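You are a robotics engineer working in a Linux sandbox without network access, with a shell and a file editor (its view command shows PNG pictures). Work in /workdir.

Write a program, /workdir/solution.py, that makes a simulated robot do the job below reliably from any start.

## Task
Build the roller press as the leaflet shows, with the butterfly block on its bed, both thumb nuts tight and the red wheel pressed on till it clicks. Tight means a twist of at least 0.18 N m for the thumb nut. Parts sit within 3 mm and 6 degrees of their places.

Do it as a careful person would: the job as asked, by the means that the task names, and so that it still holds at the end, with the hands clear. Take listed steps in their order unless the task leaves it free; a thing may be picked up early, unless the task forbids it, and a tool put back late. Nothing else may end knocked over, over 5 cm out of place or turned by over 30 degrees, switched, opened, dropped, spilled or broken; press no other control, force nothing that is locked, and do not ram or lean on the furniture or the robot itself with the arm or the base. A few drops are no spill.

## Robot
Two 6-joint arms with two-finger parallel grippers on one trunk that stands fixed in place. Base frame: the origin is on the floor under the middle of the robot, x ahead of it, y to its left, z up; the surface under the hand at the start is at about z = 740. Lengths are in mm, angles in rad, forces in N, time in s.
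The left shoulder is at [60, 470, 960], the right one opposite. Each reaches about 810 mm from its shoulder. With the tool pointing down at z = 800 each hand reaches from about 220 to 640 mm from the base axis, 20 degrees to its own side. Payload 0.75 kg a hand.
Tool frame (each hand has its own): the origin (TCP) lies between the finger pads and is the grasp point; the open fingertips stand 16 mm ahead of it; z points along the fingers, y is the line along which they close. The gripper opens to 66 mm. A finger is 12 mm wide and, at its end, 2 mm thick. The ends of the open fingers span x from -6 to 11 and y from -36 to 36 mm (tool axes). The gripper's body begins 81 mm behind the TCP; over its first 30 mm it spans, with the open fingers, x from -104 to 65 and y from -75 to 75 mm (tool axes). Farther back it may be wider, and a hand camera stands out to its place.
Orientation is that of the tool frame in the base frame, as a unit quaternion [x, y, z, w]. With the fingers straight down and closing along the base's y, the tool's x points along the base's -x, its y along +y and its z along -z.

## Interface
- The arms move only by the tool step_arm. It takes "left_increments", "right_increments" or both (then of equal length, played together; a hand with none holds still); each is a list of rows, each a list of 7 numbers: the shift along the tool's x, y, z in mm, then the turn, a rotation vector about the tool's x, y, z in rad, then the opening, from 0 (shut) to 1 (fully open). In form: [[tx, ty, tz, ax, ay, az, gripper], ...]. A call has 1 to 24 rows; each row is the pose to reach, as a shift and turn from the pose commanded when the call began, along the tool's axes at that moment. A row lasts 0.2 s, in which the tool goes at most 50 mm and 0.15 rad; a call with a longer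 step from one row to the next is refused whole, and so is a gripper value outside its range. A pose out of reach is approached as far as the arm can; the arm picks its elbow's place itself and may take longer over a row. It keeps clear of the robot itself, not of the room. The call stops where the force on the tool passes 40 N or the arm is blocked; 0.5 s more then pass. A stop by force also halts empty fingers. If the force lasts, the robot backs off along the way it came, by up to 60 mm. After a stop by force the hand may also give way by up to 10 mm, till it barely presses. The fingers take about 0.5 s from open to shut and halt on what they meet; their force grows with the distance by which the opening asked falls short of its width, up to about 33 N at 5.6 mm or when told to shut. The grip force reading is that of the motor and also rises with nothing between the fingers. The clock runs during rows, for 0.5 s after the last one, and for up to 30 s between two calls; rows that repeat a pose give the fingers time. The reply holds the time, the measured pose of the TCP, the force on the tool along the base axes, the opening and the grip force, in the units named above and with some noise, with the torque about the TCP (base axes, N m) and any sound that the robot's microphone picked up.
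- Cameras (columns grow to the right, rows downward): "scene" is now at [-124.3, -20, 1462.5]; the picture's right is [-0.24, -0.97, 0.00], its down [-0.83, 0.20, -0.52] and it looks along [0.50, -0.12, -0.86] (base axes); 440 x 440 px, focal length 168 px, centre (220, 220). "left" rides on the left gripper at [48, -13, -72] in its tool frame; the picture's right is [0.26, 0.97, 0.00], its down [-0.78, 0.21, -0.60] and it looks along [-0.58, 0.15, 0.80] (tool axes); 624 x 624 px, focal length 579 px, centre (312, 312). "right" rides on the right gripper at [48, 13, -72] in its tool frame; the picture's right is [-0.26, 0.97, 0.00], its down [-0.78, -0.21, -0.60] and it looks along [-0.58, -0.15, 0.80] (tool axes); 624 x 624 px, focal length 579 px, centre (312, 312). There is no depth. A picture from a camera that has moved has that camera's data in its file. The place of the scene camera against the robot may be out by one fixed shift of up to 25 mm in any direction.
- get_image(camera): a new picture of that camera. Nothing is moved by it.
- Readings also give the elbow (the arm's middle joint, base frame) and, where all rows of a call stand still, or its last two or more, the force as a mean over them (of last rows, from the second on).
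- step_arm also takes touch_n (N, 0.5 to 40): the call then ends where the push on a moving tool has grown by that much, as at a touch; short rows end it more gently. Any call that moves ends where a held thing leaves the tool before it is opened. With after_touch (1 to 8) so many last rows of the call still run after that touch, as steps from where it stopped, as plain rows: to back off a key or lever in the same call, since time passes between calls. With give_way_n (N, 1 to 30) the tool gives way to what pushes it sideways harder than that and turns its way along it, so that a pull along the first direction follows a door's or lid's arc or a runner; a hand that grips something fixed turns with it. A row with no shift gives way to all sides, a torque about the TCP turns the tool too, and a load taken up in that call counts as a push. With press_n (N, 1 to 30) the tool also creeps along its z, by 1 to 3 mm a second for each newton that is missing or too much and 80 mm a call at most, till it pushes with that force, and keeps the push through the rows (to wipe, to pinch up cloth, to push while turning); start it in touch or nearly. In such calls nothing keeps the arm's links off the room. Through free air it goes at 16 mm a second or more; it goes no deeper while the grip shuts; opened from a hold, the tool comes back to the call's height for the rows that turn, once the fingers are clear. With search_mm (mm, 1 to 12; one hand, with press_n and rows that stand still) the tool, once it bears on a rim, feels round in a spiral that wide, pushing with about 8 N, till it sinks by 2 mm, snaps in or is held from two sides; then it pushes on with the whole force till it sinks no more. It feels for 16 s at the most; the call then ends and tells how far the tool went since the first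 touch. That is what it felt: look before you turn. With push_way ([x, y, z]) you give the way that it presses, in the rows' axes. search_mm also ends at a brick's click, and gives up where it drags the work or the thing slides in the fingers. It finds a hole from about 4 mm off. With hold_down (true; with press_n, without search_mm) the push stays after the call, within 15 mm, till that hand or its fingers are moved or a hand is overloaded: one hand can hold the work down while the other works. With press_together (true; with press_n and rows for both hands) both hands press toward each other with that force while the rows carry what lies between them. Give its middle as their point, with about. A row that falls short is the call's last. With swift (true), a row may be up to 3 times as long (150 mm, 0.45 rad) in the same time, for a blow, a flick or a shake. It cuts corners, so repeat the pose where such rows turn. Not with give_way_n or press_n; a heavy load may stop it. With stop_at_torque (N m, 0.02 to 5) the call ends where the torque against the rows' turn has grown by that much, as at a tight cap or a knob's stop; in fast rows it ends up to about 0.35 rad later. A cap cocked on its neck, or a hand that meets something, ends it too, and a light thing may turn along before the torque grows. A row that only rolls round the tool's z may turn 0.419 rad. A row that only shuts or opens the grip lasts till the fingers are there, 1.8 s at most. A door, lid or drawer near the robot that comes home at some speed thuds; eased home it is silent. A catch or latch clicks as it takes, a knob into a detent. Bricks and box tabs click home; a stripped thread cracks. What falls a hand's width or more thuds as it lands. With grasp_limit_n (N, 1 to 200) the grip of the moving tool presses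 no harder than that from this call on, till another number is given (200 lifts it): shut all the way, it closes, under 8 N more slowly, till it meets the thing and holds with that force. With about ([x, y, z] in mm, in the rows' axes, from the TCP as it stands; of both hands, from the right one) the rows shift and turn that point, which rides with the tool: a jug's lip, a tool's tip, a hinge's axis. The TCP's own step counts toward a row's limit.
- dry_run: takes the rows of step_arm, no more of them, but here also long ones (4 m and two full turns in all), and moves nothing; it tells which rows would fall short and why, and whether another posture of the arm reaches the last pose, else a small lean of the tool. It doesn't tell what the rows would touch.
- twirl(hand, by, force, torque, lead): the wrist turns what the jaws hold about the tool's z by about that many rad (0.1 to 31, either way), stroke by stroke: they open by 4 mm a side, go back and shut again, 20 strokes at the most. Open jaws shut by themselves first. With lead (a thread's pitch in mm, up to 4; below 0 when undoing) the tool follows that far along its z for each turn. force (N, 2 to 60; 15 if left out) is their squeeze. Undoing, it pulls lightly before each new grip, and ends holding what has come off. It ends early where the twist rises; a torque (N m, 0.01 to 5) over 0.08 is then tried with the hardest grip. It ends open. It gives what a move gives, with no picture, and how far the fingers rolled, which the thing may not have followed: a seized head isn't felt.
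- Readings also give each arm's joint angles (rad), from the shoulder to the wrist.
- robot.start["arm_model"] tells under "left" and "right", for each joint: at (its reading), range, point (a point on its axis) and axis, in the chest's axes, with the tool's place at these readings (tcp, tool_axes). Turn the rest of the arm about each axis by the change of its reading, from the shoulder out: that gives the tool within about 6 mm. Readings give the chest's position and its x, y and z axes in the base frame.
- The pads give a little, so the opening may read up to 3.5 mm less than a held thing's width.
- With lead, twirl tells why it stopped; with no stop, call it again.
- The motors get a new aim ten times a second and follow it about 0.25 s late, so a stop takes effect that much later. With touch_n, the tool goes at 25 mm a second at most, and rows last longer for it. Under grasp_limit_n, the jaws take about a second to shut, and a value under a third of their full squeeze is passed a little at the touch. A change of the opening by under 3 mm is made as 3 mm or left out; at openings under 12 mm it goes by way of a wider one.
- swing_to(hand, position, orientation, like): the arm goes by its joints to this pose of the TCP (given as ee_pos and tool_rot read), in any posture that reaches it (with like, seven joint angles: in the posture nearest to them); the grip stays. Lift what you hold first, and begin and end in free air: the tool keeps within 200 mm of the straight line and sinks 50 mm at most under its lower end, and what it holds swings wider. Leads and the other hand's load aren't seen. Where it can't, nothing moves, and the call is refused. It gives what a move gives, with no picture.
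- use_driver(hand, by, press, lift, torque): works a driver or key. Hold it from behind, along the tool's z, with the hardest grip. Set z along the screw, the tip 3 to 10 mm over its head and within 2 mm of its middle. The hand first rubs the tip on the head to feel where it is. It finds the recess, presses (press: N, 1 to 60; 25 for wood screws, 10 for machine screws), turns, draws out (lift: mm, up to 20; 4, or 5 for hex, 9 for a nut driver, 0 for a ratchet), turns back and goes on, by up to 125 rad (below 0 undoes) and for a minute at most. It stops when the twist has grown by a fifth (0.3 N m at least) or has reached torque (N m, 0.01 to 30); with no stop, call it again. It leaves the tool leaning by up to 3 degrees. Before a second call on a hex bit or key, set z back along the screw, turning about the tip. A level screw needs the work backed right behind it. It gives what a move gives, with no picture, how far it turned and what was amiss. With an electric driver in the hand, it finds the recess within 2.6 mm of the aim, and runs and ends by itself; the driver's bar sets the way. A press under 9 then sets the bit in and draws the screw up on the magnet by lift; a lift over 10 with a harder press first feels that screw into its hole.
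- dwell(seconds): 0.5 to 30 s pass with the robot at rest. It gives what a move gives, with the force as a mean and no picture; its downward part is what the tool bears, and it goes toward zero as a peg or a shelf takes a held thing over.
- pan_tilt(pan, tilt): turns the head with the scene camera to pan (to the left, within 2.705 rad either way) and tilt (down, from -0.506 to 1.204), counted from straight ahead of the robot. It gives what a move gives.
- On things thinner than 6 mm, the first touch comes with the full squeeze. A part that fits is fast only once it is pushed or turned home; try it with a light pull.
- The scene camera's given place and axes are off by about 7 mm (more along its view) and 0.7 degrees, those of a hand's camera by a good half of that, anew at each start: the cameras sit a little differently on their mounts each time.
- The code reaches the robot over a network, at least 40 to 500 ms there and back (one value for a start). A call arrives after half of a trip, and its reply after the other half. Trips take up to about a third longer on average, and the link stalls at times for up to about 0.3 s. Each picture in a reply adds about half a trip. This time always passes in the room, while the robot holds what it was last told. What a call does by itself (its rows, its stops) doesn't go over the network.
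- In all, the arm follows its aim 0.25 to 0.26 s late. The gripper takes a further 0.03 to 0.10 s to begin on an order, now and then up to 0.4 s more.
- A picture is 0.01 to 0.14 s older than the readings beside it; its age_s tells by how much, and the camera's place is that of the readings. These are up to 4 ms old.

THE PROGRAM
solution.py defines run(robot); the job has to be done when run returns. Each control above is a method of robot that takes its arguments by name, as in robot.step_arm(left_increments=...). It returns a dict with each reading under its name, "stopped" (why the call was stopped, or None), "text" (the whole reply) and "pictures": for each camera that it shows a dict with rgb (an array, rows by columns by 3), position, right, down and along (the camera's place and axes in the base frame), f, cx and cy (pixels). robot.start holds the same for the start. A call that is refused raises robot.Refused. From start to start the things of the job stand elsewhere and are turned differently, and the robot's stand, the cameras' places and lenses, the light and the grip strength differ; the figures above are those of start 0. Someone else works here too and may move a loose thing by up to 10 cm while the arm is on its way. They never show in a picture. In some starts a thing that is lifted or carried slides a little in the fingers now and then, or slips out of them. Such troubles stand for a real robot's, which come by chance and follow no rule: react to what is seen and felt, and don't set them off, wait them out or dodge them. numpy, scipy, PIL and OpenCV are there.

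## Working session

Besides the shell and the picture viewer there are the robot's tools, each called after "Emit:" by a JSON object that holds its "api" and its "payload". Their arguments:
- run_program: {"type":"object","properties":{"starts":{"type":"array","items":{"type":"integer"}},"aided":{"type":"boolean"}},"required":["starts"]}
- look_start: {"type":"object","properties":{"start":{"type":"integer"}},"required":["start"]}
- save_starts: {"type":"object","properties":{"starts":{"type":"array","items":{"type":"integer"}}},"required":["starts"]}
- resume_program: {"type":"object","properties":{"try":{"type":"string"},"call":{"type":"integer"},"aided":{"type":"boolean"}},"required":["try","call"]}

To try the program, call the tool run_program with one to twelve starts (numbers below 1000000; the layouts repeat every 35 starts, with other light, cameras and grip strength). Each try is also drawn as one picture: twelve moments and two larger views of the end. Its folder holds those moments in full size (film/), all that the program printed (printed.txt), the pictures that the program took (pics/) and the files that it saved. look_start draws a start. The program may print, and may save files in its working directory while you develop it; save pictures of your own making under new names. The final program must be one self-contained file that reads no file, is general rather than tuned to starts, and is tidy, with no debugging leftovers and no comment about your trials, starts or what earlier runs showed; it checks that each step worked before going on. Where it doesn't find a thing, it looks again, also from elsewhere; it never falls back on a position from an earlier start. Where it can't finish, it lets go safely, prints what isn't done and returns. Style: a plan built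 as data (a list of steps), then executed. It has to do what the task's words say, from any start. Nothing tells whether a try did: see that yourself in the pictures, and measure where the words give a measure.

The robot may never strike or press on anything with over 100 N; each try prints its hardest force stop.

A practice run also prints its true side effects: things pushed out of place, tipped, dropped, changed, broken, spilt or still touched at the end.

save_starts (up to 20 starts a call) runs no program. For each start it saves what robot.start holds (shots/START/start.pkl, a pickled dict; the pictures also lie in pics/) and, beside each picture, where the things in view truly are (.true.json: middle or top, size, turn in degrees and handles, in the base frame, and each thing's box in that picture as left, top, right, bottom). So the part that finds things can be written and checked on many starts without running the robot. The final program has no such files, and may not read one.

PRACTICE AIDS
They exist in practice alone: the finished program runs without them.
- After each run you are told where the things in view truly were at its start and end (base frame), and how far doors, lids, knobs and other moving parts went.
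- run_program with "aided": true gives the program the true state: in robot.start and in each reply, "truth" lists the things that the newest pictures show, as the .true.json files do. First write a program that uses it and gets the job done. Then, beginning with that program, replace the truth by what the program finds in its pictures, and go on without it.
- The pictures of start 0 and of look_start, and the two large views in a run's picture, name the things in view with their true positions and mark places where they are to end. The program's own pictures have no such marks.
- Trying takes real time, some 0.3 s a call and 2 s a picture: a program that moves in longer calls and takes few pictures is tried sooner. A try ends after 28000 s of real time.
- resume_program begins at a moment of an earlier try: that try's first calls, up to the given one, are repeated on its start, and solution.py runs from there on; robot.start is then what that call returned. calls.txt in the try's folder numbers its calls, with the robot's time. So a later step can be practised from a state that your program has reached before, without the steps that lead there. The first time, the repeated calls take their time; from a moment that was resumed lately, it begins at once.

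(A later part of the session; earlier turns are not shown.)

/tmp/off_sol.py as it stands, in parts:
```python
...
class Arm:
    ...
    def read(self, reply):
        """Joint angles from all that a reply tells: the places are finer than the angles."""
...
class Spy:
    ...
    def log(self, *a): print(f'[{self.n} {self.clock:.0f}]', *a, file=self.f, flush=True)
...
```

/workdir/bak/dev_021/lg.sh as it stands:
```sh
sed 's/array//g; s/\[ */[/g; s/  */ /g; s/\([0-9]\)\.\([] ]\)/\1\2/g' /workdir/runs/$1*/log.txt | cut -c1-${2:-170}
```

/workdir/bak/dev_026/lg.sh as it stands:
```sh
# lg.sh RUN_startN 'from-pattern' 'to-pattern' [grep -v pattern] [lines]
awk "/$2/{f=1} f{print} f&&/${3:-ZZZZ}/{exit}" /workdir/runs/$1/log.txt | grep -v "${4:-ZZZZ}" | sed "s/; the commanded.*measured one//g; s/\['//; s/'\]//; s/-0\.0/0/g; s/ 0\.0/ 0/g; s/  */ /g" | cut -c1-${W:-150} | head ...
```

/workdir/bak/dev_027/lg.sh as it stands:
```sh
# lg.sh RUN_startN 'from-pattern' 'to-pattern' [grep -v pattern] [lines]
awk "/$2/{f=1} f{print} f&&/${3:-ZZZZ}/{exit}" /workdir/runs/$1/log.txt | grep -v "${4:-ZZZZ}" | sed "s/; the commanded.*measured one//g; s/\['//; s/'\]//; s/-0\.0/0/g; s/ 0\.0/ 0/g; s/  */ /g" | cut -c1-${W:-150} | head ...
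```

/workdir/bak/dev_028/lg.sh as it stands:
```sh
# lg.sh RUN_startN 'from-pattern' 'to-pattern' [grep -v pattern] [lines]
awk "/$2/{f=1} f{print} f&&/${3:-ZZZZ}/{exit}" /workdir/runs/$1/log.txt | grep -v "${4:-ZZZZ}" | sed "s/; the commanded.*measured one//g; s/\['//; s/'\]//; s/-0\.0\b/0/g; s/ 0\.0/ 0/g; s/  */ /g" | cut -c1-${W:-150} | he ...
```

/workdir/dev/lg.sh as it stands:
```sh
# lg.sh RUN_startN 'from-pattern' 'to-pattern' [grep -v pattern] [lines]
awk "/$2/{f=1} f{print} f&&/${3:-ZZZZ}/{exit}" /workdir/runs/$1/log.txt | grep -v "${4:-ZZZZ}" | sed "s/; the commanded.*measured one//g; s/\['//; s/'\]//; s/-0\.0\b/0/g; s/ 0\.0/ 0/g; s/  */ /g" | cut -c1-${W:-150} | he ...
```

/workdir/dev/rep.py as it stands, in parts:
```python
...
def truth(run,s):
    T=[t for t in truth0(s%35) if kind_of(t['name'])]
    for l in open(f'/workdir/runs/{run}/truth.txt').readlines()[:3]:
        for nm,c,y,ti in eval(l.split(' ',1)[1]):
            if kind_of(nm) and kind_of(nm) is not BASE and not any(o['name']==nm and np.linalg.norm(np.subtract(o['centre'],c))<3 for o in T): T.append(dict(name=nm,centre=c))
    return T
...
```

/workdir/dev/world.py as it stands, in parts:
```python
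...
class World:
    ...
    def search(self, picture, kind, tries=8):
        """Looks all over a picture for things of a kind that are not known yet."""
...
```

Emit:
{"api": "run_program", "payload": {"starts": [0,2,7,8,11,18,26,30], "aided": true}}

```text
start 0: the program ran to its end; ended at 1133 s after 736 calls; force stops 0; side effects: none; picture: runs/028_start0/film.png
truly, at the start (base frame, mm): press base middle [552.0, -66.0, 805.0], turned 179.0 degrees; slotted cheek middle [602.0, 270.0, 796.0], turned -90.0 degrees; brass bearing middle [381.0, 167.0, 756.0], turned 28.0 degrees; pressure block middle [418.0, -221.0, 753.0], turned 50.0 degrees; bed rest middle [627.0, 110.0, 777.0], turned -90.0 degrees; slotted cheek middle [602.0, 205.0, 796.0], turned -90.0 degrees; brass bearing middle [360.0, 295.0, 756.0], turned 41.0 degrees; pressure block middle [428.0, -298.0, 759.0], turned 178.0 degrees; bed rest middle [572.0, 110.0, 777.0], turned -90.0 degrees; drive roller middle [507.0, 202.0, 761.0], turned 180.0 degrees; top roller middle [447.0, 220.0, 761.0], turned -179.0 degrees; press bed middle [579.0, -260.0, 756.0], turned 67.0 degrees; butterfly printing block middle [605.0, -573.0, 747.0], turned 88.0 degrees; press bridge middle [547.0, -382.0, 758.0], turned 0.0 degrees; thumb nut middle [463.0, -249.0, 752.0], turned 6.0 degrees; thumb nut middle [409.0, -492.0, 753.0], turned -149.0 degrees
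truly, at the end (base frame, mm): press base middle [348.0, -64.0, 805.0], turned 63.0 degrees; slotted cheek middle [327.0, -106.0, 800.0], turned -117.0 degrees; brass bearing middle [369.0, -22.0, 786.0], turned 63.0 degrees; pressure block middle [418.0, -221.0, 753.0], turned 50.0 degrees; bed rest middle [392.0, -87.0, 781.0], turned -117.0 degrees; slotted cheek middle [369.0, -22.0, 800.0], turned -117.0 degrees; pressure block middle [428.0, -298.0, 759.0], turned 178.0 degrees; drive roller middle [355.0, -49.0, 790.0], turned -26.0 degrees; top roller middle [447.0, 220.0, 761.0], turned -180.0 degrees; press bed middle [349.0, -65.0, 811.0], turned 63.0 degrees; butterfly printing block middle [333.0, -213.0, 747.0], turned 1.0 degrees; press bridge middle [547.0, -382.0, 758.0], turned 0.0 degrees; thumb nut middle [463.0, -249.0, 752.0], turned 6.0 degrees; thumb nut middle [409.0, -492.0, 753.0], turned -149.0 degrees; hand wheel middle [442.0, 96.0, 771.0], turned 164.0 degrees; fittings board middle [502.0, -380.0, 746.0], turned -90.0 degrees
Trying again: a pose is out of reach
Trying again: the bed does not sit right
Trying again: a pose is out of reach
Trying again: no room to put the butterfly block in
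Trying again: no room to put the butterfly block in
Trying again: no room to put the butterfly block in
left: 12 fit the butterfly block

start 2: the program ran to its end; ended at 1850 s after 992 calls; force stops 0; side effects: none; picture: runs/028_start2/film.png
truly, at the start (base frame, mm): press base middle [449.0, 3.0, 805.0], turned 178.0 degrees; slotted cheek middle [552.0, 320.0, 796.0], turned -90.0 degrees; brass bearing middle [304.0, 205.0, 756.0], turned -54.0 degrees; pressure block middle [480.0, -463.0, 756.0], turned -170.0 degrees; bed rest middle [577.0, 160.0, 777.0], turned -90.0 degrees; slotted cheek middle [552.0, 255.0, 796.0], turned -90.0 degrees; brass bearing middle [316.0, 364.0, 754.0], turned 124.0 degrees; pressure block middle [386.0, -341.0, 759.0], turned -15.0 degrees; bed rest middle [522.0, 160.0, 777.0], turned -90.0 degrees; drive roller middle [457.0, 252.0, 761.0], turned 179.0 degrees; top roller middle [397.0, 270.0, 761.0], turned -179.0 degrees; press bed middle [500.0, -198.0, 754.0], turned -145.0 degrees; butterfly printing block middle [735.0, -359.0, 747.0], turned -25.0 degrees; press bridge middle [497.0, -332.0, 758.0], turned 0.0 degrees; thumb nut middle [341.0, -194.0, 751.0], turned -150.0 degrees; thumb nut middle [399.0, -460.0, 752.0], turned -97.0 degrees
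truly, at the end (base frame, mm): press base middle [311.0, -42.0, 805.0], turned 100.0 degrees; slotted cheek middle [320.0, -88.0, 800.0], turned 100.0 degrees; brass bearing middle [303.0, 4.0, 786.0], turned -80.0 degrees; pressure block middle [303.0, 4.0, 835.0], turned -80.0 degrees; bed rest middle [361.0, -33.0, 781.0], turned -80.0 degrees; slotted cheek middle [303.0, 4.0, 800.0], turned 100.0 degrees; bed rest middle [262.0, -50.0, 781.0], turned 100.0 degrees; drive roller middle [307.0, -23.0, 790.0], turned -170.0 degrees; top roller middle [311.0, -43.0, 828.0], turned -165.0 degrees; press bed middle [311.0, -42.0, 811.0], turned 100.0 degrees; butterfly printing block middle [367.0, -31.0, 820.0], turned 100.0 degrees; press bridge middle [310.0, -42.0, 862.0], turned 100.0 degrees; thumb nut middle [341.0, -194.0, 751.0], turned -150.0 degrees; thumb nut middle [283.0, 22.0, 867.0], turned -180.0 degrees; hand wheel middle [393.0, 146.0, 771.0], turned 164.0 degrees; fittings board middle [452.0, -330.0, 746.0], turned -90.0 degrees
Trying again: the bed is not where it was
Trying again: no way to grip the thumb nut
Trying again: no way to grip the thumb nut
Trying again: no way to grip the thumb nut
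Trying again: no way to grip the thumb nut
left: 3 fit the thumb nut

start 7: the program ran to its end; ended at 1548 s after 888 calls; force stops 1, the hardest at 40 N; side effects: press nut1 is still touched; picture: runs/028_start7/film.png
truly, at the start (base frame, mm): press base middle [503.0, -46.0, 805.0], turned -166.0 degrees; slotted cheek middle [545.0, 333.0, 796.0], turned -89.0 degrees; brass bearing middle [323.0, 104.0, 754.0], turned -65.0 degrees; pressure block middle [367.0, -419.0, 759.0], turned -145.0 degrees; bed rest middle [573.0, 173.0, 777.0], turned -89.0 degrees; slotted cheek middle [546.0, 268.0, 796.0], turned -89.0 degrees; brass bearing middle [454.0, 117.0, 756.0], turned -57.0 degrees; pressure block middle [380.0, -190.0, 750.0], turned 121.0 degrees; bed rest middle [518.0, 172.0, 777.0], turned -89.0 degrees; drive roller middle [451.0, 263.0, 761.0], turned 180.0 degrees; top roller middle [391.0, 280.0, 761.0], turned -179.0 degrees; press bed middle [497.0, -245.0, 759.0], turned -90.0 degrees; butterfly printing block middle [586.0, -436.0, 753.0], turned -61.0 degrees; press bridge middle [497.0, -332.0, 758.0], turned 0.0 degrees; thumb nut middle [496.0, -170.0, 747.0], turned -73.0 degrees; thumb nut middle [445.0, -509.0, 747.0], turned -175.0 degrees
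truly, at the end (base frame, mm): press base middle [306.0, -39.0, 805.0], turned 90.0 degrees; slotted cheek middle [306.0, -86.0, 800.0], turned 90.0 degrees; pressure block middle [306.0, 9.0, 835.0], turned 90.0 degrees; slotted cheek middle [306.0, 8.0, 800.0], turned -90.0 degrees; brass bearing middle [306.0, 9.0, 786.0], turned 90.0 degrees; pressure block middle [306.0, -86.0, 835.0], turned 90.0 degrees; bed rest middle [256.0, -39.0, 781.0], turned -90.0 degrees; drive roller middle [306.0, -21.0, 790.0], turned 0.0 degrees; top roller middle [306.0, -37.0, 828.0], turned -172.0 degrees; press bed middle [307.0, -39.0, 811.0], turned 90.0 degrees; butterfly printing block middle [364.0, -39.0, 820.0], turned 90.0 degrees; press bridge middle [306.0, -38.0, 855.0], turned 90.0 degrees; thumb nut middle [276.0, -428.0, 978.0], turned -91.0 degrees; thumb nut middle [290.0, 29.0, 874.0], turned -139.0 degrees; hand wheel middle [388.0, 156.0, 771.0], turned 165.0 degrees; fittings board middle [452.0, -330.0, 746.0], turned -90.0 degrees
Trying again: the thumb nut is not between the fingers
Trying again: no way to grip the thumb nut
Trying again: the thumb nut lies otherwise than it seemed
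Trying again: stopped in row 4 (right hand): the force on the tool passed its limit at 40 N (the readings are from after the stop); the commanded pose is now the measured one
Trying again: no spot for the thumb nut
Trying again: no spot for the thumb nut
left: 4 fit the thumb nut

start 8: the program ran to its end; ended at 1580 s after 1018 calls; force stops 0; side effects: none; picture: runs/028_start8/film.png
truly, at the start (base frame, mm): press base middle [531.0, -43.0, 805.0], turned 157.0 degrees; slotted cheek middle [639.0, 348.0, 796.0], turned -86.0 degrees; brass bearing middle [491.0, 203.0, 756.0], turned 96.0 degrees; pressure block middle [456.0, -514.0, 753.0], turned -109.0 degrees; bed rest middle [675.0, 190.0, 777.0], turned -86.0 degrees; slotted cheek middle [643.0, 283.0, 796.0], turned -86.0 degrees; brass bearing middle [394.0, 133.0, 754.0], turned -108.0 degrees; pressure block middle [577.0, -182.0, 753.0], turned 48.0 degrees; bed rest middle [620.0, 186.0, 777.0], turned -86.0 degrees; drive roller middle [549.0, 273.0, 761.0], turned -177.0 degrees; top roller middle [488.0, 287.0, 761.0], turned -175.0 degrees; press bed middle [597.0, -245.0, 759.0], turned -90.0 degrees; butterfly printing block middle [665.0, -463.0, 752.0], turned 162.0 degrees; press bridge middle [597.0, -332.0, 758.0], turned 0.0 degrees; thumb nut middle [592.0, -449.0, 753.0], turned 22.0 degrees; hand wheel middle [491.0, 162.0, 771.0], turned 170.0 degrees
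truly, at the end (base frame, mm): press base middle [413.0, -83.0, 805.0], turned 162.0 degrees; slotted cheek middle [458.0, -98.0, 800.0], turned 161.0 degrees; brass bearing middle [458.0, -98.0, 786.0], turned 161.0 degrees; bed rest middle [429.0, -36.0, 781.0], turned 162.0 degrees; slotted cheek middle [368.0, -69.0, 800.0], turned 162.0 degrees; pressure block middle [458.0, -98.0, 842.0], turned 159.0 degrees; drive roller middle [396.0, -78.0, 790.0], turned -108.0 degrees; top roller middle [416.0, -65.0, 829.0], turned -129.0 degrees; press bed middle [414.0, -81.0, 811.0], turned 161.0 degrees; butterfly printing block middle [433.0, -28.0, 820.0], turned 161.0 degrees; press bridge middle [597.0, -332.0, 758.0], turned 0.0 degrees; thumb nut middle [592.0, -449.0, 753.0], turned 22.0 degrees; thumb nut middle [453.0, -461.0, 752.0], turned 30.0 degrees; hand wheel middle [492.0, 163.0, 771.0], turned 5.0 degrees; fittings board middle [552.0, -330.0, 746.0], turned -90.0 degrees; roller board middle [546.0, 251.0, 747.0], turned -86.0 degrees
Trying again: the bed does not sit right
Trying again: the pressure block does not sit right
Trying again: the pressure block does not sit right
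Trying again: the pressure block does not sit right
Trying again: the pressure block does not sit right
left: 7 fit the pressure block

start 11: the program ran to its end; ended at 2057 s after 1320 calls; force stops 0; side effects: none; picture: runs/028_start11/film.png
truly, at the start (base frame, mm): press base middle [465.0, -83.0, 805.0], turned 112.0 degrees; slotted cheek middle [559.0, 322.0, 796.0], turned -95.0 degrees; brass bearing middle [306.0, 353.0, 755.0], turned 133.0 degrees; pressure block middle [371.0, -242.0, 759.0], turned -31.0 degrees; bed rest middle [569.0, 161.0, 777.0], turned -95.0 degrees; slotted cheek middle [553.0, 258.0, 796.0], turned -95.0 degrees; brass bearing middle [318.0, 217.0, 756.0], turned -49.0 degrees; pressure block middle [440.0, -432.0, 759.0], turned 16.0 degrees; bed rest middle [514.0, 166.0, 777.0], turned -95.0 degrees; drive roller middle [458.0, 263.0, 761.0], turned 174.0 degrees; top roller middle [400.0, 287.0, 761.0], turned 175.0 degrees; press bed middle [497.0, -245.0, 759.0], turned -90.0 degrees; butterfly printing block middle [588.0, -395.0, 753.0], turned 7.0 degrees; press bridge middle [497.0, -332.0, 758.0], turned 0.0 degrees; thumb nut middle [370.0, -426.0, 753.0], turned -84.0 degrees; thumb nut middle [386.0, -326.0, 753.0], turned -171.0 degrees
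truly, at the end (base frame, mm): press base middle [295.0, -62.0, 805.0], turned 71.0 degrees; slotted cheek middle [280.0, -107.0, 800.0], turned 71.0 degrees; slotted cheek middle [310.0, -18.0, 800.0], turned -109.0 degrees; drive roller middle [302.0, -44.0, 790.0], turned -3.0 degrees; press bed middle [295.0, -63.0, 811.0], turned 72.0 degrees; butterfly printing block middle [348.0, -80.0, 820.0], turned 72.0 degrees; press bridge middle [295.0, -61.0, 857.0], turned 71.0 degrees; thumb nut middle [288.0, -132.0, 874.0], turned -101.0 degrees; thumb nut middle [301.0, 7.0, 867.0], turned 180.0 degrees; hand wheel middle [382.0, 164.0, 771.0], turned 174.0 degrees; fittings board middle [452.0, -330.0, 746.0], turned -90.0 degrees; roller board middle [449.0, 242.0, 747.0], turned -96.0 degrees
Trying again: the bed rest does not sit right
Trying again: the arm fell short of its pose
Trying again: the thumb nut is not between the fingers
Trying again: no thumb nut is to be seen
Trying again: no thumb nut is to be seen
Trying again: no thumb nut is to be seen
left: 3 fit the thumb nut

start 18: the program ran to its end; ended at 1508 s after 1059 calls; force stops 0; side effects: none; picture: runs/028_start18/film.png
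truly, at the start (base frame, mm): press base middle [435.0, -43.0, 805.0], turned -139.0 degrees; slotted cheek middle [552.0, 320.0, 796.0], turned -90.0 degrees; brass bearing middle [317.0, 362.0, 754.0], turned 93.0 degrees; pressure block middle [482.0, -415.0, 759.0], turned -90.0 degrees; bed rest middle [577.0, 160.0, 777.0], turned -90.0 degrees; slotted cheek middle [552.0, 255.0, 796.0], turned -90.0 degrees; brass bearing middle [447.0, 364.0, 754.0], turned 2.0 degrees; pressure block middle [517.0, -502.0, 753.0], turned -23.0 degrees; bed rest middle [522.0, 160.0, 777.0], turned -90.0 degrees; drive roller middle [457.0, 252.0, 761.0], turned 179.0 degrees; top roller middle [397.0, 270.0, 761.0], turned -179.0 degrees; press bed middle [520.0, -258.0, 759.0], turned -87.0 degrees; butterfly printing block middle [673.0, -384.0, 747.0], turned -137.0 degrees; press bridge middle [497.0, -332.0, 758.0], turned 0.0 degrees; thumb nut middle [423.0, -482.0, 747.0], turned -8.0 degrees; thumb nut middle [362.0, -526.0, 747.0], turned -122.0 degrees
truly, at the end (base frame, mm): press base middle [310.0, -8.0, 805.0], turned -81.0 degrees; slotted cheek middle [303.0, 39.0, 800.0], turned -81.0 degrees; brass bearing middle [302.0, 39.0, 786.0], turned -81.0 degrees; pressure block middle [317.0, -54.0, 835.0], turned 99.0 degrees; bed rest middle [260.0, -15.0, 781.0], turned -81.0 degrees; slotted cheek middle [317.0, -54.0, 800.0], turned -81.0 degrees; brass bearing middle [317.0, -54.0, 786.0], turned -81.0 degrees; pressure block middle [302.0, 39.0, 835.0], turned 99.0 degrees; drive roller middle [313.0, -27.0, 790.0], turned -171.0 degrees; top roller middle [309.0, -6.0, 828.0], turned -164.0 degrees; press bed middle [310.0, -7.0, 811.0],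 turned -81.0 degrees; butterfly printing block middle [255.0, -16.0, 820.0], turned -81.0 degrees; press bridge middle [310.0, -7.0, 858.0], turned -81.0 degrees; thumb nut middle [283.0, 57.0, 875.0], turned 164.0 degrees; thumb nut middle [336.0, -73.0, 867.0], turned -66.0 degrees; hand wheel middle [392.0, 146.0, 771.0], turned 6.0 degrees
Trying again: the bearing does not sit right
Trying again: the pressure block does not sit right
Trying again: stopped in row 5 (right hand): the held thing left the tool; the commanded pose is now the measured one
Trying again: the bridge has slid in the fingers
Trying again: no way to grip the thumb nut
Trying again: a pose is out of reach
Trying again: a pose is out of reach
Trying again: stopped in row 1 (right hand): the held thing left the tool; the commanded pose is now the measured one
left: 3 fit the thumb nut

start 26: the program ran to its end; ended at 807 s after 463 calls; force stops 0; side effects: none; picture: runs/028_start26/film.png
truly, at the start (base frame, mm): press base middle [464.0, -58.0, 805.0], turned 164.0 degrees; slotted cheek middle [502.0, 270.0, 796.0], turned -90.0 degrees; brass bearing middle [276.0, 254.0, 756.0], turned -156.0 degrees; pressure block middle [456.0, -531.0, 753.0], turned -22.0 degrees; bed rest middle [527.0, 110.0, 777.0], turned -90.0 degrees; slotted cheek middle [502.0, 205.0, 796.0], turned -90.0 degrees; brass bearing middle [284.0, 302.0, 756.0], turned -8.0 degrees; pressure block middle [402.0, -500.0, 759.0], turned 105.0 degrees; bed rest middle [472.0, 110.0, 777.0], turned -90.0 degrees; drive roller middle [407.0, 202.0, 761.0], turned 180.0 degrees; top roller middle [347.0, 220.0, 761.0], turned -179.0 degrees; press bed middle [423.0, -254.0, 753.0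], turned 88.0 degrees; butterfly printing block middle [550.0, -504.0, 753.0], turned 85.0 degrees; press bridge middle [447.0, -382.0, 758.0], turned 0.0 degrees; hand wheel middle [342.0, 96.0, 771.0], turned 167.0 degrees; fittings board middle [402.0, -380.0, 746.0], turned -90.0 degrees
truly, at the end (base frame, mm): press base middle [304.0, -51.0, 805.0], turned 93.0 degrees; slotted cheek middle [307.0, -98.0, 800.0], turned 93.0 degrees; pressure block middle [456.0, -531.0, 753.0], turned -22.0 degrees; bed rest middle [354.0, -48.0, 781.0], turned -87.0 degrees; slotted cheek middle [302.0, -4.0, 800.0], turned -87.0 degrees; brass bearing middle [307.0, -99.0, 786.0], turned -87.0 degrees; pressure block middle [402.0, -500.0, 759.0], turned 105.0 degrees; bed rest middle [253.0, -53.0, 781.0], turned 93.0 degrees; drive roller middle [304.0, -34.0, 790.0], turned 3.0 degrees; top roller middle [348.0, 220.0, 761.0], turned 0.0 degrees; press bed middle [423.0, -254.0, 753.0], turned 88.0 degrees; butterfly printing block middle [550.0, -504.0, 753.0], turned 85.0 degrees; press bridge middle [447.0, -382.0, 758.0], turned 0.0 degrees; thumb nut middle [294.0, -224.0, 747.0], turned -62.0 degrees; thumb nut middle [387.0, -546.0, 747.0], turned -62.0 degrees; hand wheel middle [342.0, 96.0, 771.0], turned 1.0 degrees
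Trying again: the cheek has slid in the fingers
Trying again: no way to grip the bed
Trying again: no way to grip the bed
Trying again: the bed is not where it was
Trying again: no way to grip the bed
left: 13 fit the bed

start 30: the program ran to its end; ended at 2135 s after 1225 calls; force stops 0; side effects: none; picture: runs/028_start30/film.png
truly, at the start (base frame, mm): press base middle [490.0, -120.0, 805.0], turned 110.0 degrees; slotted cheek middle [545.0, 221.0, 796.0], turned -91.0 degrees; brass bearing middle [317.0, 2.0, 754.0], turned 165.0 degrees; pressure block middle [407.0, -312.0, 759.0], turned -149.0 degrees; bed rest middle [567.0, 61.0, 777.0], turned -91.0 degrees; slotted cheek middle [544.0, 156.0, 796.0], turned -91.0 degrees; brass bearing middle [374.0, 267.0, 754.0], turned -96.0 degrees; pressure block middle [466.0, -569.0, 750.0], turned -96.0 degrees; bed rest middle [512.0, 62.0, 777.0], turned -91.0 degrees; drive roller middle [449.0, 155.0, 761.0], turned 178.0 degrees; top roller middle [389.0, 174.0, 761.0], turned 179.0 degrees; press bed middle [523.0, -336.0, 759.0], turned -91.0 degrees; butterfly printing block middle [553.0, -532.0, 753.0], turned -81.0 degrees; press bridge middle [521.0, -423.0, 758.0], turned -1.0 degrees; thumb nut middle [397.0, -499.0, 753.0], turned 72.0 degrees; thumb nut middle [364.0, -542.0, 753.0], turned 104.0 degrees
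truly, at the end (base frame, mm): press base middle [346.0, -133.0, 805.0], turned 19.0 degrees; slotted cheek middle [302.0, -148.0, 800.0], turned -161.0 degrees; brass bearing middle [391.0, -118.0, 786.0], turned 19.0 degrees; slotted cheek middle [390.0, -117.0, 800.0], turned 19.0 degrees; drive roller middle [362.0, -128.0, 790.0], turned 109.0 degrees; press bed middle [350.0, -144.0, 811.0], turned 19.0 degrees; butterfly printing block middle [368.0, -196.0, 820.0], turned 19.0 degrees; press bridge middle [346.0, -132.0, 855.0], turned 19.0 degrees; thumb nut middle [287.0, -170.0, 867.0], turned -75.0 degrees; hand wheel middle [433.0, -104.0, 790.0], turned 109.0 degrees; fittings board middle [476.0, -420.0, 746.0], turned -91.0 degrees; roller board middle [445.0, 133.0, 747.0], turned -91.0 degrees
Trying again: the arm fell short of its pose
Trying again: the base has moved
Trying again: stopped in row 5 (right hand): the held thing left the tool; the commanded pose is now the measured one
Trying again: no way to grip the bridge
Trying again: no way to grip the bridge
Trying again: no way to grip the bridge
Trying again: stopped in row 3 (left hand): the arm was blocked; the commanded pose is now the measured one
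left: 2 fit the wheel
```

```bash
cd /workdir/dev; python3 sum.py 028 | cut -c1-700
```

```text
0 Fr@244|che0 la^ba+^ba|che1 la^baaa+|bea2 lra+|bea3 la+|dri4 la+|bed5 l!337|bed5 lra^ba^baa^ba^baa^ba^baa+|bed6 lrraa+|bed7 ra+!578|bed7 ^ber|but8 r^beaaaaaaa^bea!718|but8 !720|but8 !721|but8 !722 T1122
2 Flr@350|che0 la+|che1 la+|bea2 la+|bea3 lra+|dri4 laa+|bed5 la+|bed6 la+|bed7 rF!448|bed7 raa+|but8 rra+(0.7 -0.6 1.6)|top9 la+(-1.3 -1.0 0.5)|bed7 (-0.6 1.3 0.2)|pre10 raa+|top9 (-1.7 -0.9 0.8)|pre11 raa+^ch|top9 ^tor|bri12 ra+|thu13 ra+ssssssssT|thu14 F!977|thu14 F!981|thu14 F!985|thu14 F!989 T1838
7 r@262|che0 la^ba+^ba|che1 la+|bea2 la+|bea3 laa+|dri4 la+|bed5 la+|bed6 la+|bed7 ra+^be(-0.4 1.3 -0.8)|but8 ra+(0.8 0.0 1.3)|top9 laa+^ba(1.5 -0.2 0.2)|bed7 |pre10 ra+|top9 |pre11 rrra+^ch|top9 (1.6 -0.2 0.7)|bri12 ra+|thu13 raaa+ssR!782|thu13 RRFRRRFFRF!828|thu13 ^bar!837|thu13 raS!881!886!888 T1548
8 r@239|che0 la+|che1 lraaaaa+|bea2 laa+^baS^ba(-0.2 0.1 1.5)|bea3 lra+|dri4 la+|bed5 lraaa^baa^baa^ba^baa^baa^baa^baa^baa^ba+^ba|bed6 lraaaa+|bed7 ra+!647|bed7 l|but8 raa+(1.3 1.4 0.8)|top9 la+|bed7 ra+S|pre10 ra+|top9 |pre11 raa+^pr!930|pre11 r^ch!958|pre11 ^chr^ch^ch^pr^ch!987|pre11 r^pr^pr!1015 T1568
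11 Frr@245|che0 la+|che1 laa+|bea2 la+|bea3 la+|dri4 la+(2.0 0.7 0.3)|bed5 lSaaa+S(1.6 0.5 -0.0)|bed6 laa+^ba^be!485|bed6 ^ber^beS|bed7 ra+(-1.7 0.7 -1.7)|but8 ra+(-0.7 -0.4 1.5)|top9 la+|bed7 (-0.0 1.4 0.4)|pre10 ra+!679|pre10 ^pr|top9 |pre11 ra+|top9 r|bri12 raaa+|thu13 ra+ssssssssT|thu14 rSaa+ss!1058|thu14 RFRRRRF!1171|thu14 !1244|thu14 !1317 T2048
18 r@229|che0 la+|che1 la+|bea2 la+|bea3 la+^ch!254|bea3 |dri4 la+(2.1 0.3 0.4)|bed5 lSaa+|bed6 la+(-0.4 -0.2 -1.7)|bed7 ra+|but8 ra+|top9 la+|bed7 (-0.2 1.8 0.2)|pre10 ra+|top9 l|pre11 ra+!625|pre11 |top9 |bri12 r!650F|bri12 rS!675|bri12 a+|thu13 ra+sssssssT|thu14 F!846|thu14 r!855|thu14 raaaaaaaaaaaaaaa!980|thu14 aaaaaaaa^ba!1051F T1492
26 FF[('bearing', 1)]rr@325|che0 la+|che1 lS!193|che1 a+|bea2 laa+|bea3 laa+|dri4 la+(-1.5 -0.9 0.6)|bed5 la+|bed6 laa+|bed7 F!444|bed7 F!448|bed7 rF!456|bed7 F!461 T801
30 FFr!115@293|che0 lR!144|che0 raa+|che1 laaSaaaa+|bea2 ra+|bea3 la+|dri4 la+|bed5 lra+|bed6 lra+|bed7 ra+(-0.9 1.7 0.4)|but8 ra+(0.3 2.0 1.2)|top9 lra+|bed7 |pre10 ra+^pr(-0.5 -1.2 2.1)|top9 |pre11 rra+|top9 |bri12 ra+|thu13 ra+ssssssT|thu14 ra+sssssss!1047|thu14 ^barT|whe15 ra+!1120|whe15 r!1146|whe15 r!1173|whe15 lr!1211 T2116
```

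```bash
cd /workdir/dev; cat tr.py; cat > /tmp/t.py <<'E'
import ast,re
for s in (2,11,18,30,7):
    L=open(f'/workdir/runs/028_start{s}/log.txt').read()
    n0=int(re.search(r'\[(\d+) \d+\] STEP 13',L).group(1)); last=None; print('start',s)
    out=[]
    for l in open(f'/workdir/runs/028_start{s}/truth.txt'):
        n,x=l.split(' ',1); n=int(n)
        if n<n0-3: continue
        d=ast.literal_eval(x)
        b=[(t[1][2],t[3]) for t in d if 'bridge' in t[0]]; nu=[(t[1][2],round(t[2]),t[3]) for t in d if 'thumb' in t[0] and 850<t[1][2]<880]
        k=(b,nu)
        if b and k!=last: out.append(f'{n}:{b[0]}{nu}'.replace('.0','').replace(' ','')); last=k
    print(' '.join(out)[:1500])
E
python3 - < /tmp/t.py
```

```text
"""tr.py RUN_startN pattern calls..: true places in the base's frame."""
import sys,numpy as np
run,pat=sys.argv[1:3];want=set(map(int,sys.argv[3:]));base=None
for l in open(f'/workdir/runs/{run}/truth.txt'):
    n,r=l.split(' ',1);T=eval(r)
    base=next((t for t in T if t[0]=='press base'),base)
    if base and (int(n) in want or not want):
        a=np.radians(base[2]);R=np.array([[np.cos(a),np.sin(a),0],[-np.sin(a),np.cos(a),0],[0,0,1]])
        print(n,'base',base[1][:2],base[2],[(t[0][:9],(R@(np.array(t[1])-[*base[1][:2],742])).round(1).tolist(),None if t[2] is None else round((t[2]-base[2]+180)%360-180),t[3]) for t in T if any(p in t[0] for p in pat.split(',')) and np.linalg.norm(np.subtract(t[1],base[1]))<150])
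start 2
810:(855,0)[] 836:(855,0)[(875,-53,0)] 846:(855,0)[(875,-64,0)] 861:(855,0)[(874,-29,0)] 876:(855,0)[(873,11,0)] 891:(855,0)[(872,58,0)] 906:(855,0)[(870,96,0)] 921:(855,0)[(869,138,0)] 936:(855,0)[(868,179,0)] 958:(859,5)[(867,-119,0)] 976:(862,8)[(867,-180,0)]
start 11
811:(855,0)[] 836:(855,0)[(875,-83,0)] 846:(855,0)[(875,-87,0)] 861:(855,0)[(874,-35,0)] 876:(855,0)[(873,3,0)] 891:(855,0)[(872,55,0)] 906:(855,0)[(870,93,0)] 921:(855,0)[(869,136,0)] 936:(855,0)[(868,176,0)] 958:(858,4)[(867,-149,0)] 983:(864,10)[(867,109,0)] 1003:(863,9)[(867,109,0)] 1006:(862,8)[(867,109,0)] 1012:(860,6)[(867,109,1)] 1016:(862,8)[(867,109,0)] 1019:(862,8)[(867,109,1)] 1022:(858,3)[(875,-149,0),(867,110,0)] 1032:(858,3)[(875,-104,0),(867,137,0)] 1054:(857,3)[(874,-101,0),(867,177,0)] 1068:(857,3)[(874,-101,0),(867,180,0)]
start 18
698:(855,0)[] 722:(855,0)[(879,-27,2)] 723:(855,0)[(878,-27,2)] 725:(855,0)[(875,-27,0)] 738:(855,0)[(874,132,0)] 753:(855,0)[(873,169,0)] 768:(855,0)[(872,-151,0)] 783:(855,0)[(871,-107,0)] 798:(855,0)[(870,-70,0)] 813:(855,0)[(869,-27,0)] 828:(855,0)[(867,13,0)] 845:(858,3)[(867,-70,0)] 884:(858,3)[(875,33,0),(867,-70,0)] 891:(858,3)[(867,-70,0)] 897:(858,3)[(875,34,0),(867,-70,0)] 904:(858,3)[(878,34,1),(867,-70,0)] 907:(858,4)[(867,-70,0)] 910:(858,3)[(875,34,0),(867,-70,0)] 917:(858,3)[(867,-70,0)] 926:(858,3)[(875,35,0),(867,-70,0)] 933:(858,4)[(867,-70,0)] 939:(858,3)[(875,35,0),(867,-70,0)] 946:(858,3)[(867,-70,0)] 952:(858,3)[(875,35,0),(867,-70,0)] 959:(858,3)[(867,-70,0)] 965:(858,3)[(875,35,0),(867,-70,0)] 972:(858,3)[(867,-70,0)] 978:(858,3)[(876,35,3),(867,-70,0)] 986:(858,4)[(867,-70,0)] 997:(858,3)[(875,170,0),(867,-70,0)] 1004:(858,4)[(867,-70,0)] 1010:(858,4)[(876,170,2),(867,-70,0)] 1013:(858,3)[(875,170,0),(867,-70,0)] 1020:(858,4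)[(867,-70,0)] 1027:(858,4)[(879,169,0),(867,-70,0)] 1029:(858,3)[(875,169,0),(867,-70,0)] 1036:(858,4)[(867,-70,0)] 1039:(858,4)[(879,169,0),(867,-70,0)] 1042:(858,3)[(875,168,0),(867,-70,0)] 1049:(858,3)[(874,164,1),(868,-66,1)] 1050:(858,3)[(875,164,0),(867,-66,0)]
start 30
767:(855,0)[] 792:(855,0)[(875,-114,0)] 807:(855,0)[(874,-56,0)] 824:(855,0)[(873,-19,0)] 839:(855,0)[(872,23,0)] 854:(855,0)[(870,64,0)] 870:(855,0)[(869,103,0)] 885:(855,0)[(868,145,0)] 902:(857,2)[(867,-134,0)] 926:(857,2)[(875,-49,0),(867,-134,0)] 937:(857,2)[(875,-168,0),(867,-134,0)] 952:(857,2)[(873,-132,0),(867,-134,0)] 967:(857,2)[(872,-91,0),(867,-134,0)] 982:(856,2)[(871,-49,0),(867,-134,0)] 998:(856,1)[(870,-11,0),(867,-134,0)] 1013:(856,1)[(869,32,0),(867,-133,0)] 1028:(855,0)[(868,73,0),(867,-133,0)] 1059:(855,0)[(867,-75,0)] 1060:(855,0)[(867,-75,0),(867,-127,0)] 1065:(855,0)[(867,-75,0)] 1086:(855,0)[(867,-76,0)] 1109:(855,0)[(867,-127,0)]
start 7
697:(855,0)[] 723:(855,0)[(875,91,0)] 726:(855,0)[(875,92,0)] 730:(855,0)[] 739:(855,0)[(875,93,0)] 749:(855,0)[(875,78,0)] 778:(855,0)[(874,-95,0)] 795:(855,0)[(874,-140,0)] 869:(855,0)[(874,-142,0)] 879:(855,0)[(874,-141,0)]
```

```bash
cd /workdir/dev; W=140 sh lg.sh 028_start30 'STEP 13' 'STEP 15' 'see\|bring\|adv\|CHECK' 300 | sed 's/ q [-0-9.]* / /; s/F .*|//' | awk '/roll/{printf "%s:%s/%s,%s,%s ",$4,$6,$9,$10,$11; next} {print}' | cut -c1-700
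```

```text
[768 1353] STEP 13 thumb nut
[768 1353] take right thumb nut lean 2 w 25 369.1 -540.0 746.2 1.8 0.2 179.9
[770 1359] exam thumb nut e53 p97 s100 u12 369.2 -539.8 746.3 1.0 0.6 179.9
[775 1366] took 25.2 -0.3 0.1 0.3 0.1 -0.1 -0.2
[787 1391] attend eyes 2 0.6 1.2 0 1.3 -2.6
[793 1396] ENTERED thumb nut 0 0 0
-1.46:-0.101/-0.2,-0.4,17.1 -1.32:-0.063/-0.4,-0.4,17.1 -0.20:-0.036/-0.3,-0.3,16.7 0.92:-0.011/-0.3,-0.6,16.1 2.04:009/-0.2,-0.3,15.6 2.80:-0.040/-0.1,-0.5,15.3 [802 1414] stroke
-1.68:-0.110/-0.5,0.4,14.8 -1.54:-0.100/-0.4,0.4,14.9 -1.40:-0.029/-0.2,0.5,15.0 -0.28:-0.005/0.5,0.4,14.5 0.84:-0.040/0.8,-0.4,13.8 1.96:-0.059/0.4,-0.8,13.3 2.80:-0.057/-0.2,-0.4,13.2 [819 1441] stroke
-1.67:-0.042/0.9,-1.6,15.2 -0.55:006/-0.5,-1.7,14.7 0.57:-0.029/-1.4,-0.2,14.4 1.69:-0.040/-0.7,1.3,14.0 2.80:-0.048/1.2,0.9,13.6 [834 1467] stroke
-1.67:-0.092/-0.6,-0.1,14.3 -0.55:-0.027/0,-0.2,13.6 0.57:-0.021/0.2,-0.9,13.2 1.69:-0.060/0.1,-1.2,12.9 2.80:-0.038/-0.5,-0.8,12.5 [849 1492] stroke
-1.68:-0.062/0.6,-1.2,11.5 -0.56:-0.031/-0.7,-1.4,11.3 0.56:030/-1.3,-0.1,11.1 1.68:-0.110/-0.5,1.1,10.5 1.82:-0.090/-0.3,1.2,10.4 2.80:-0.028/0.7,0.9,10.0 [865 1519] stroke
-1.67:-0.069/-0.3,-0.4,12.1 -0.55:-0.056/-0.4,-0.5,11.9 0.57:-0.032/-0.6,-0.5,11.4 1.69:-0.040/-0.4,0.1,10.7 2.80:-0.039/0.1,0,10.4 [880 1545] stroke
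-1.67:-0.039/-0.1,-0.3,11.3 -0.55:-0.003/-0.2,-0.2,10.7 0.57:-0.050/-0.5,0,10.1 1.69:-0.220/-0.2,0,9.8 1.83:-0.210/-0.3,0,9.9 1.97:-0.320/-0.2,0.2,9.8 2.11:-0.319/-0.3,0,9.8 [897 1571] TIGHT
[897 1571] release [] F -3.2 -4.2 4.8 w 24.5
[903 1577] DONE thumb nut off 0 0.2 0.5 -0.2 0 -0.5
[903 1577] STEP 14 thumb nut
[903 1577] take right thumb nut lean 3 w 25 401.6 -496.1 745.9 2.0 2.1 -180.0
[906 1588] exam thumb nut e58 p95 s100 u2 401.7 -496.5 749.6 -0.8 -1.8 180.0
[911 1595] took 24.5 -0.4 0.7 -1.0 0.1 0.2 0.1
[921 1618] attend eyes 2 0.2 1.8 0 1.1 0.7
[927 1624] ENTERED thumb nut 0 0 0
1.83:-0.078/-0.1,0.3,19.5 2.80:-0.078/0.1,0.2,19.3 [932 1633] stroke
-1.70:-0.053/-0.1,-0.6,15.9 -0.58:-0.077/-0.3,-0.3,15.5 0.54:030/-0.1,-0.4,15.0 1.66:-0.031/0.1,-0.4,14.7 2.78:-0.080/0.1,-0.4,14.3 [947 1660] stroke
-1.69:-0.003/2.1,-3.0,17.0 -0.57:014/-1.3,-3.7,16.7 0.55:-0.028/-3.1,-0.8,15.7 1.67:-0.020/-2.1,2.2,15.5 2.79:-0.090/1.3,2.2,15.1 [962 1686] stroke
-1.68:-0.042/0.2,-1.1,14.4 -0.56:-0.047/0.1,-1.0,13.9 0.56:029/-0.1,-0.7,13.6 1.68:-0.011/0.1,-0.4,13.2 2.80:-0.030/0.1,-0.4,13.2 [977 1711] stroke
-1.68:-0.121/-0.1,-0.5,13.7 -1.54:-0.032/-0.1,-0.5,13.6 -0.42:-0.048/-0.1,-0.7,13.3 0.70:-0.050/-0.2,-0.6,12.8 1.82:010/-0.1,-0.8,12.6 2.80:-0.079/0.1,-0.6,12.4 [993 1737] stroke
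-1.68:-0.021/0.2,-0.8,12.9 -0.56:-0.036/-0.2,-1.0,12.9 0.56:-0.000/-0.5,-0.8,12.4 1.68:-0.000/-0.2,-0.2,12.1 2.80:-0.081/0.1,-0.3,11.7 [1008 1763] stroke
-1.69:-0.051/0.6,-1.3,12.0 -0.57:-0.024/-0.3,-1.4,11.8 0.55:-0.001/-0.9,-0.6,11.5 1.67:-0.030/-0.5,0.3,11.2 2.79:-0.129/0.3,0.2,10.9 [1023 1788] stroke
-1.69:-0.222/0,-0.4,11.0 -1.55:-0.252/0,-0.3,10.9 -1.41:-0.262/-0.1,-0.2,10.9 -1.27:-0.262/-0.2,-0.2,11.0 -1.13:-0.207/-0.1,-0.3,10.8 -0.99:-0.295/-0.2,-0.3,10.7 -0.85:-0.242/0.1,-0.4,10.8 -0.71:-0.178/0.2,-1.0,9.7 -0.57:-0.086/-0.3,-1.6,9.2 0.55:-0.189/-1.9,-0.7,7.9 0.69:-0.080/-1.8,-0.4,7.8 1.81:-0.372/-5.1,7.9,7.4 1.95:-0.051/-4.8,9.1,7.1 [1047 1820] step_arm {} STOP:stopped in row 5 (right hand): the held thing left the tool
[1047 1820] TROUBLE stopped in row 5 (right hand): the held thing left the tool
[1048 1822] release [] F -0.2 2.1 -3.4 w 0
[1054 1833] STEP 14 thumb nut
[1059 1842] SHOVED base 0.38->0.66
[1060 1842] BEHOLD False 2
[1060 1842] take right thumb nut lean 1 w 25 287.1 -167.8 860.2 0.1 0.8 19.2
[1070 1863] took 24.5 -0.9 0.2 -0.3 0.2 -0.1 0
[1075 1872] attend eyes 2 0.2 1.9 0 1.0 -2.6
-1.46:-0.217/-1.1,1.2,7.8 -1.32:-0.446/-1.2,2.2,7.7 -1.18:-0.374/-1.3,4.0,7.8 [1081 1880] TIGHT
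[1081 1880] release [] F 2.2 5.5 2.1 w 24.8
[1087 1888] DONE thumb nut off -0.1 -0.2 0.7 0.8 0.3 -0.4
[1087 1888] STEP 15 wheel
```

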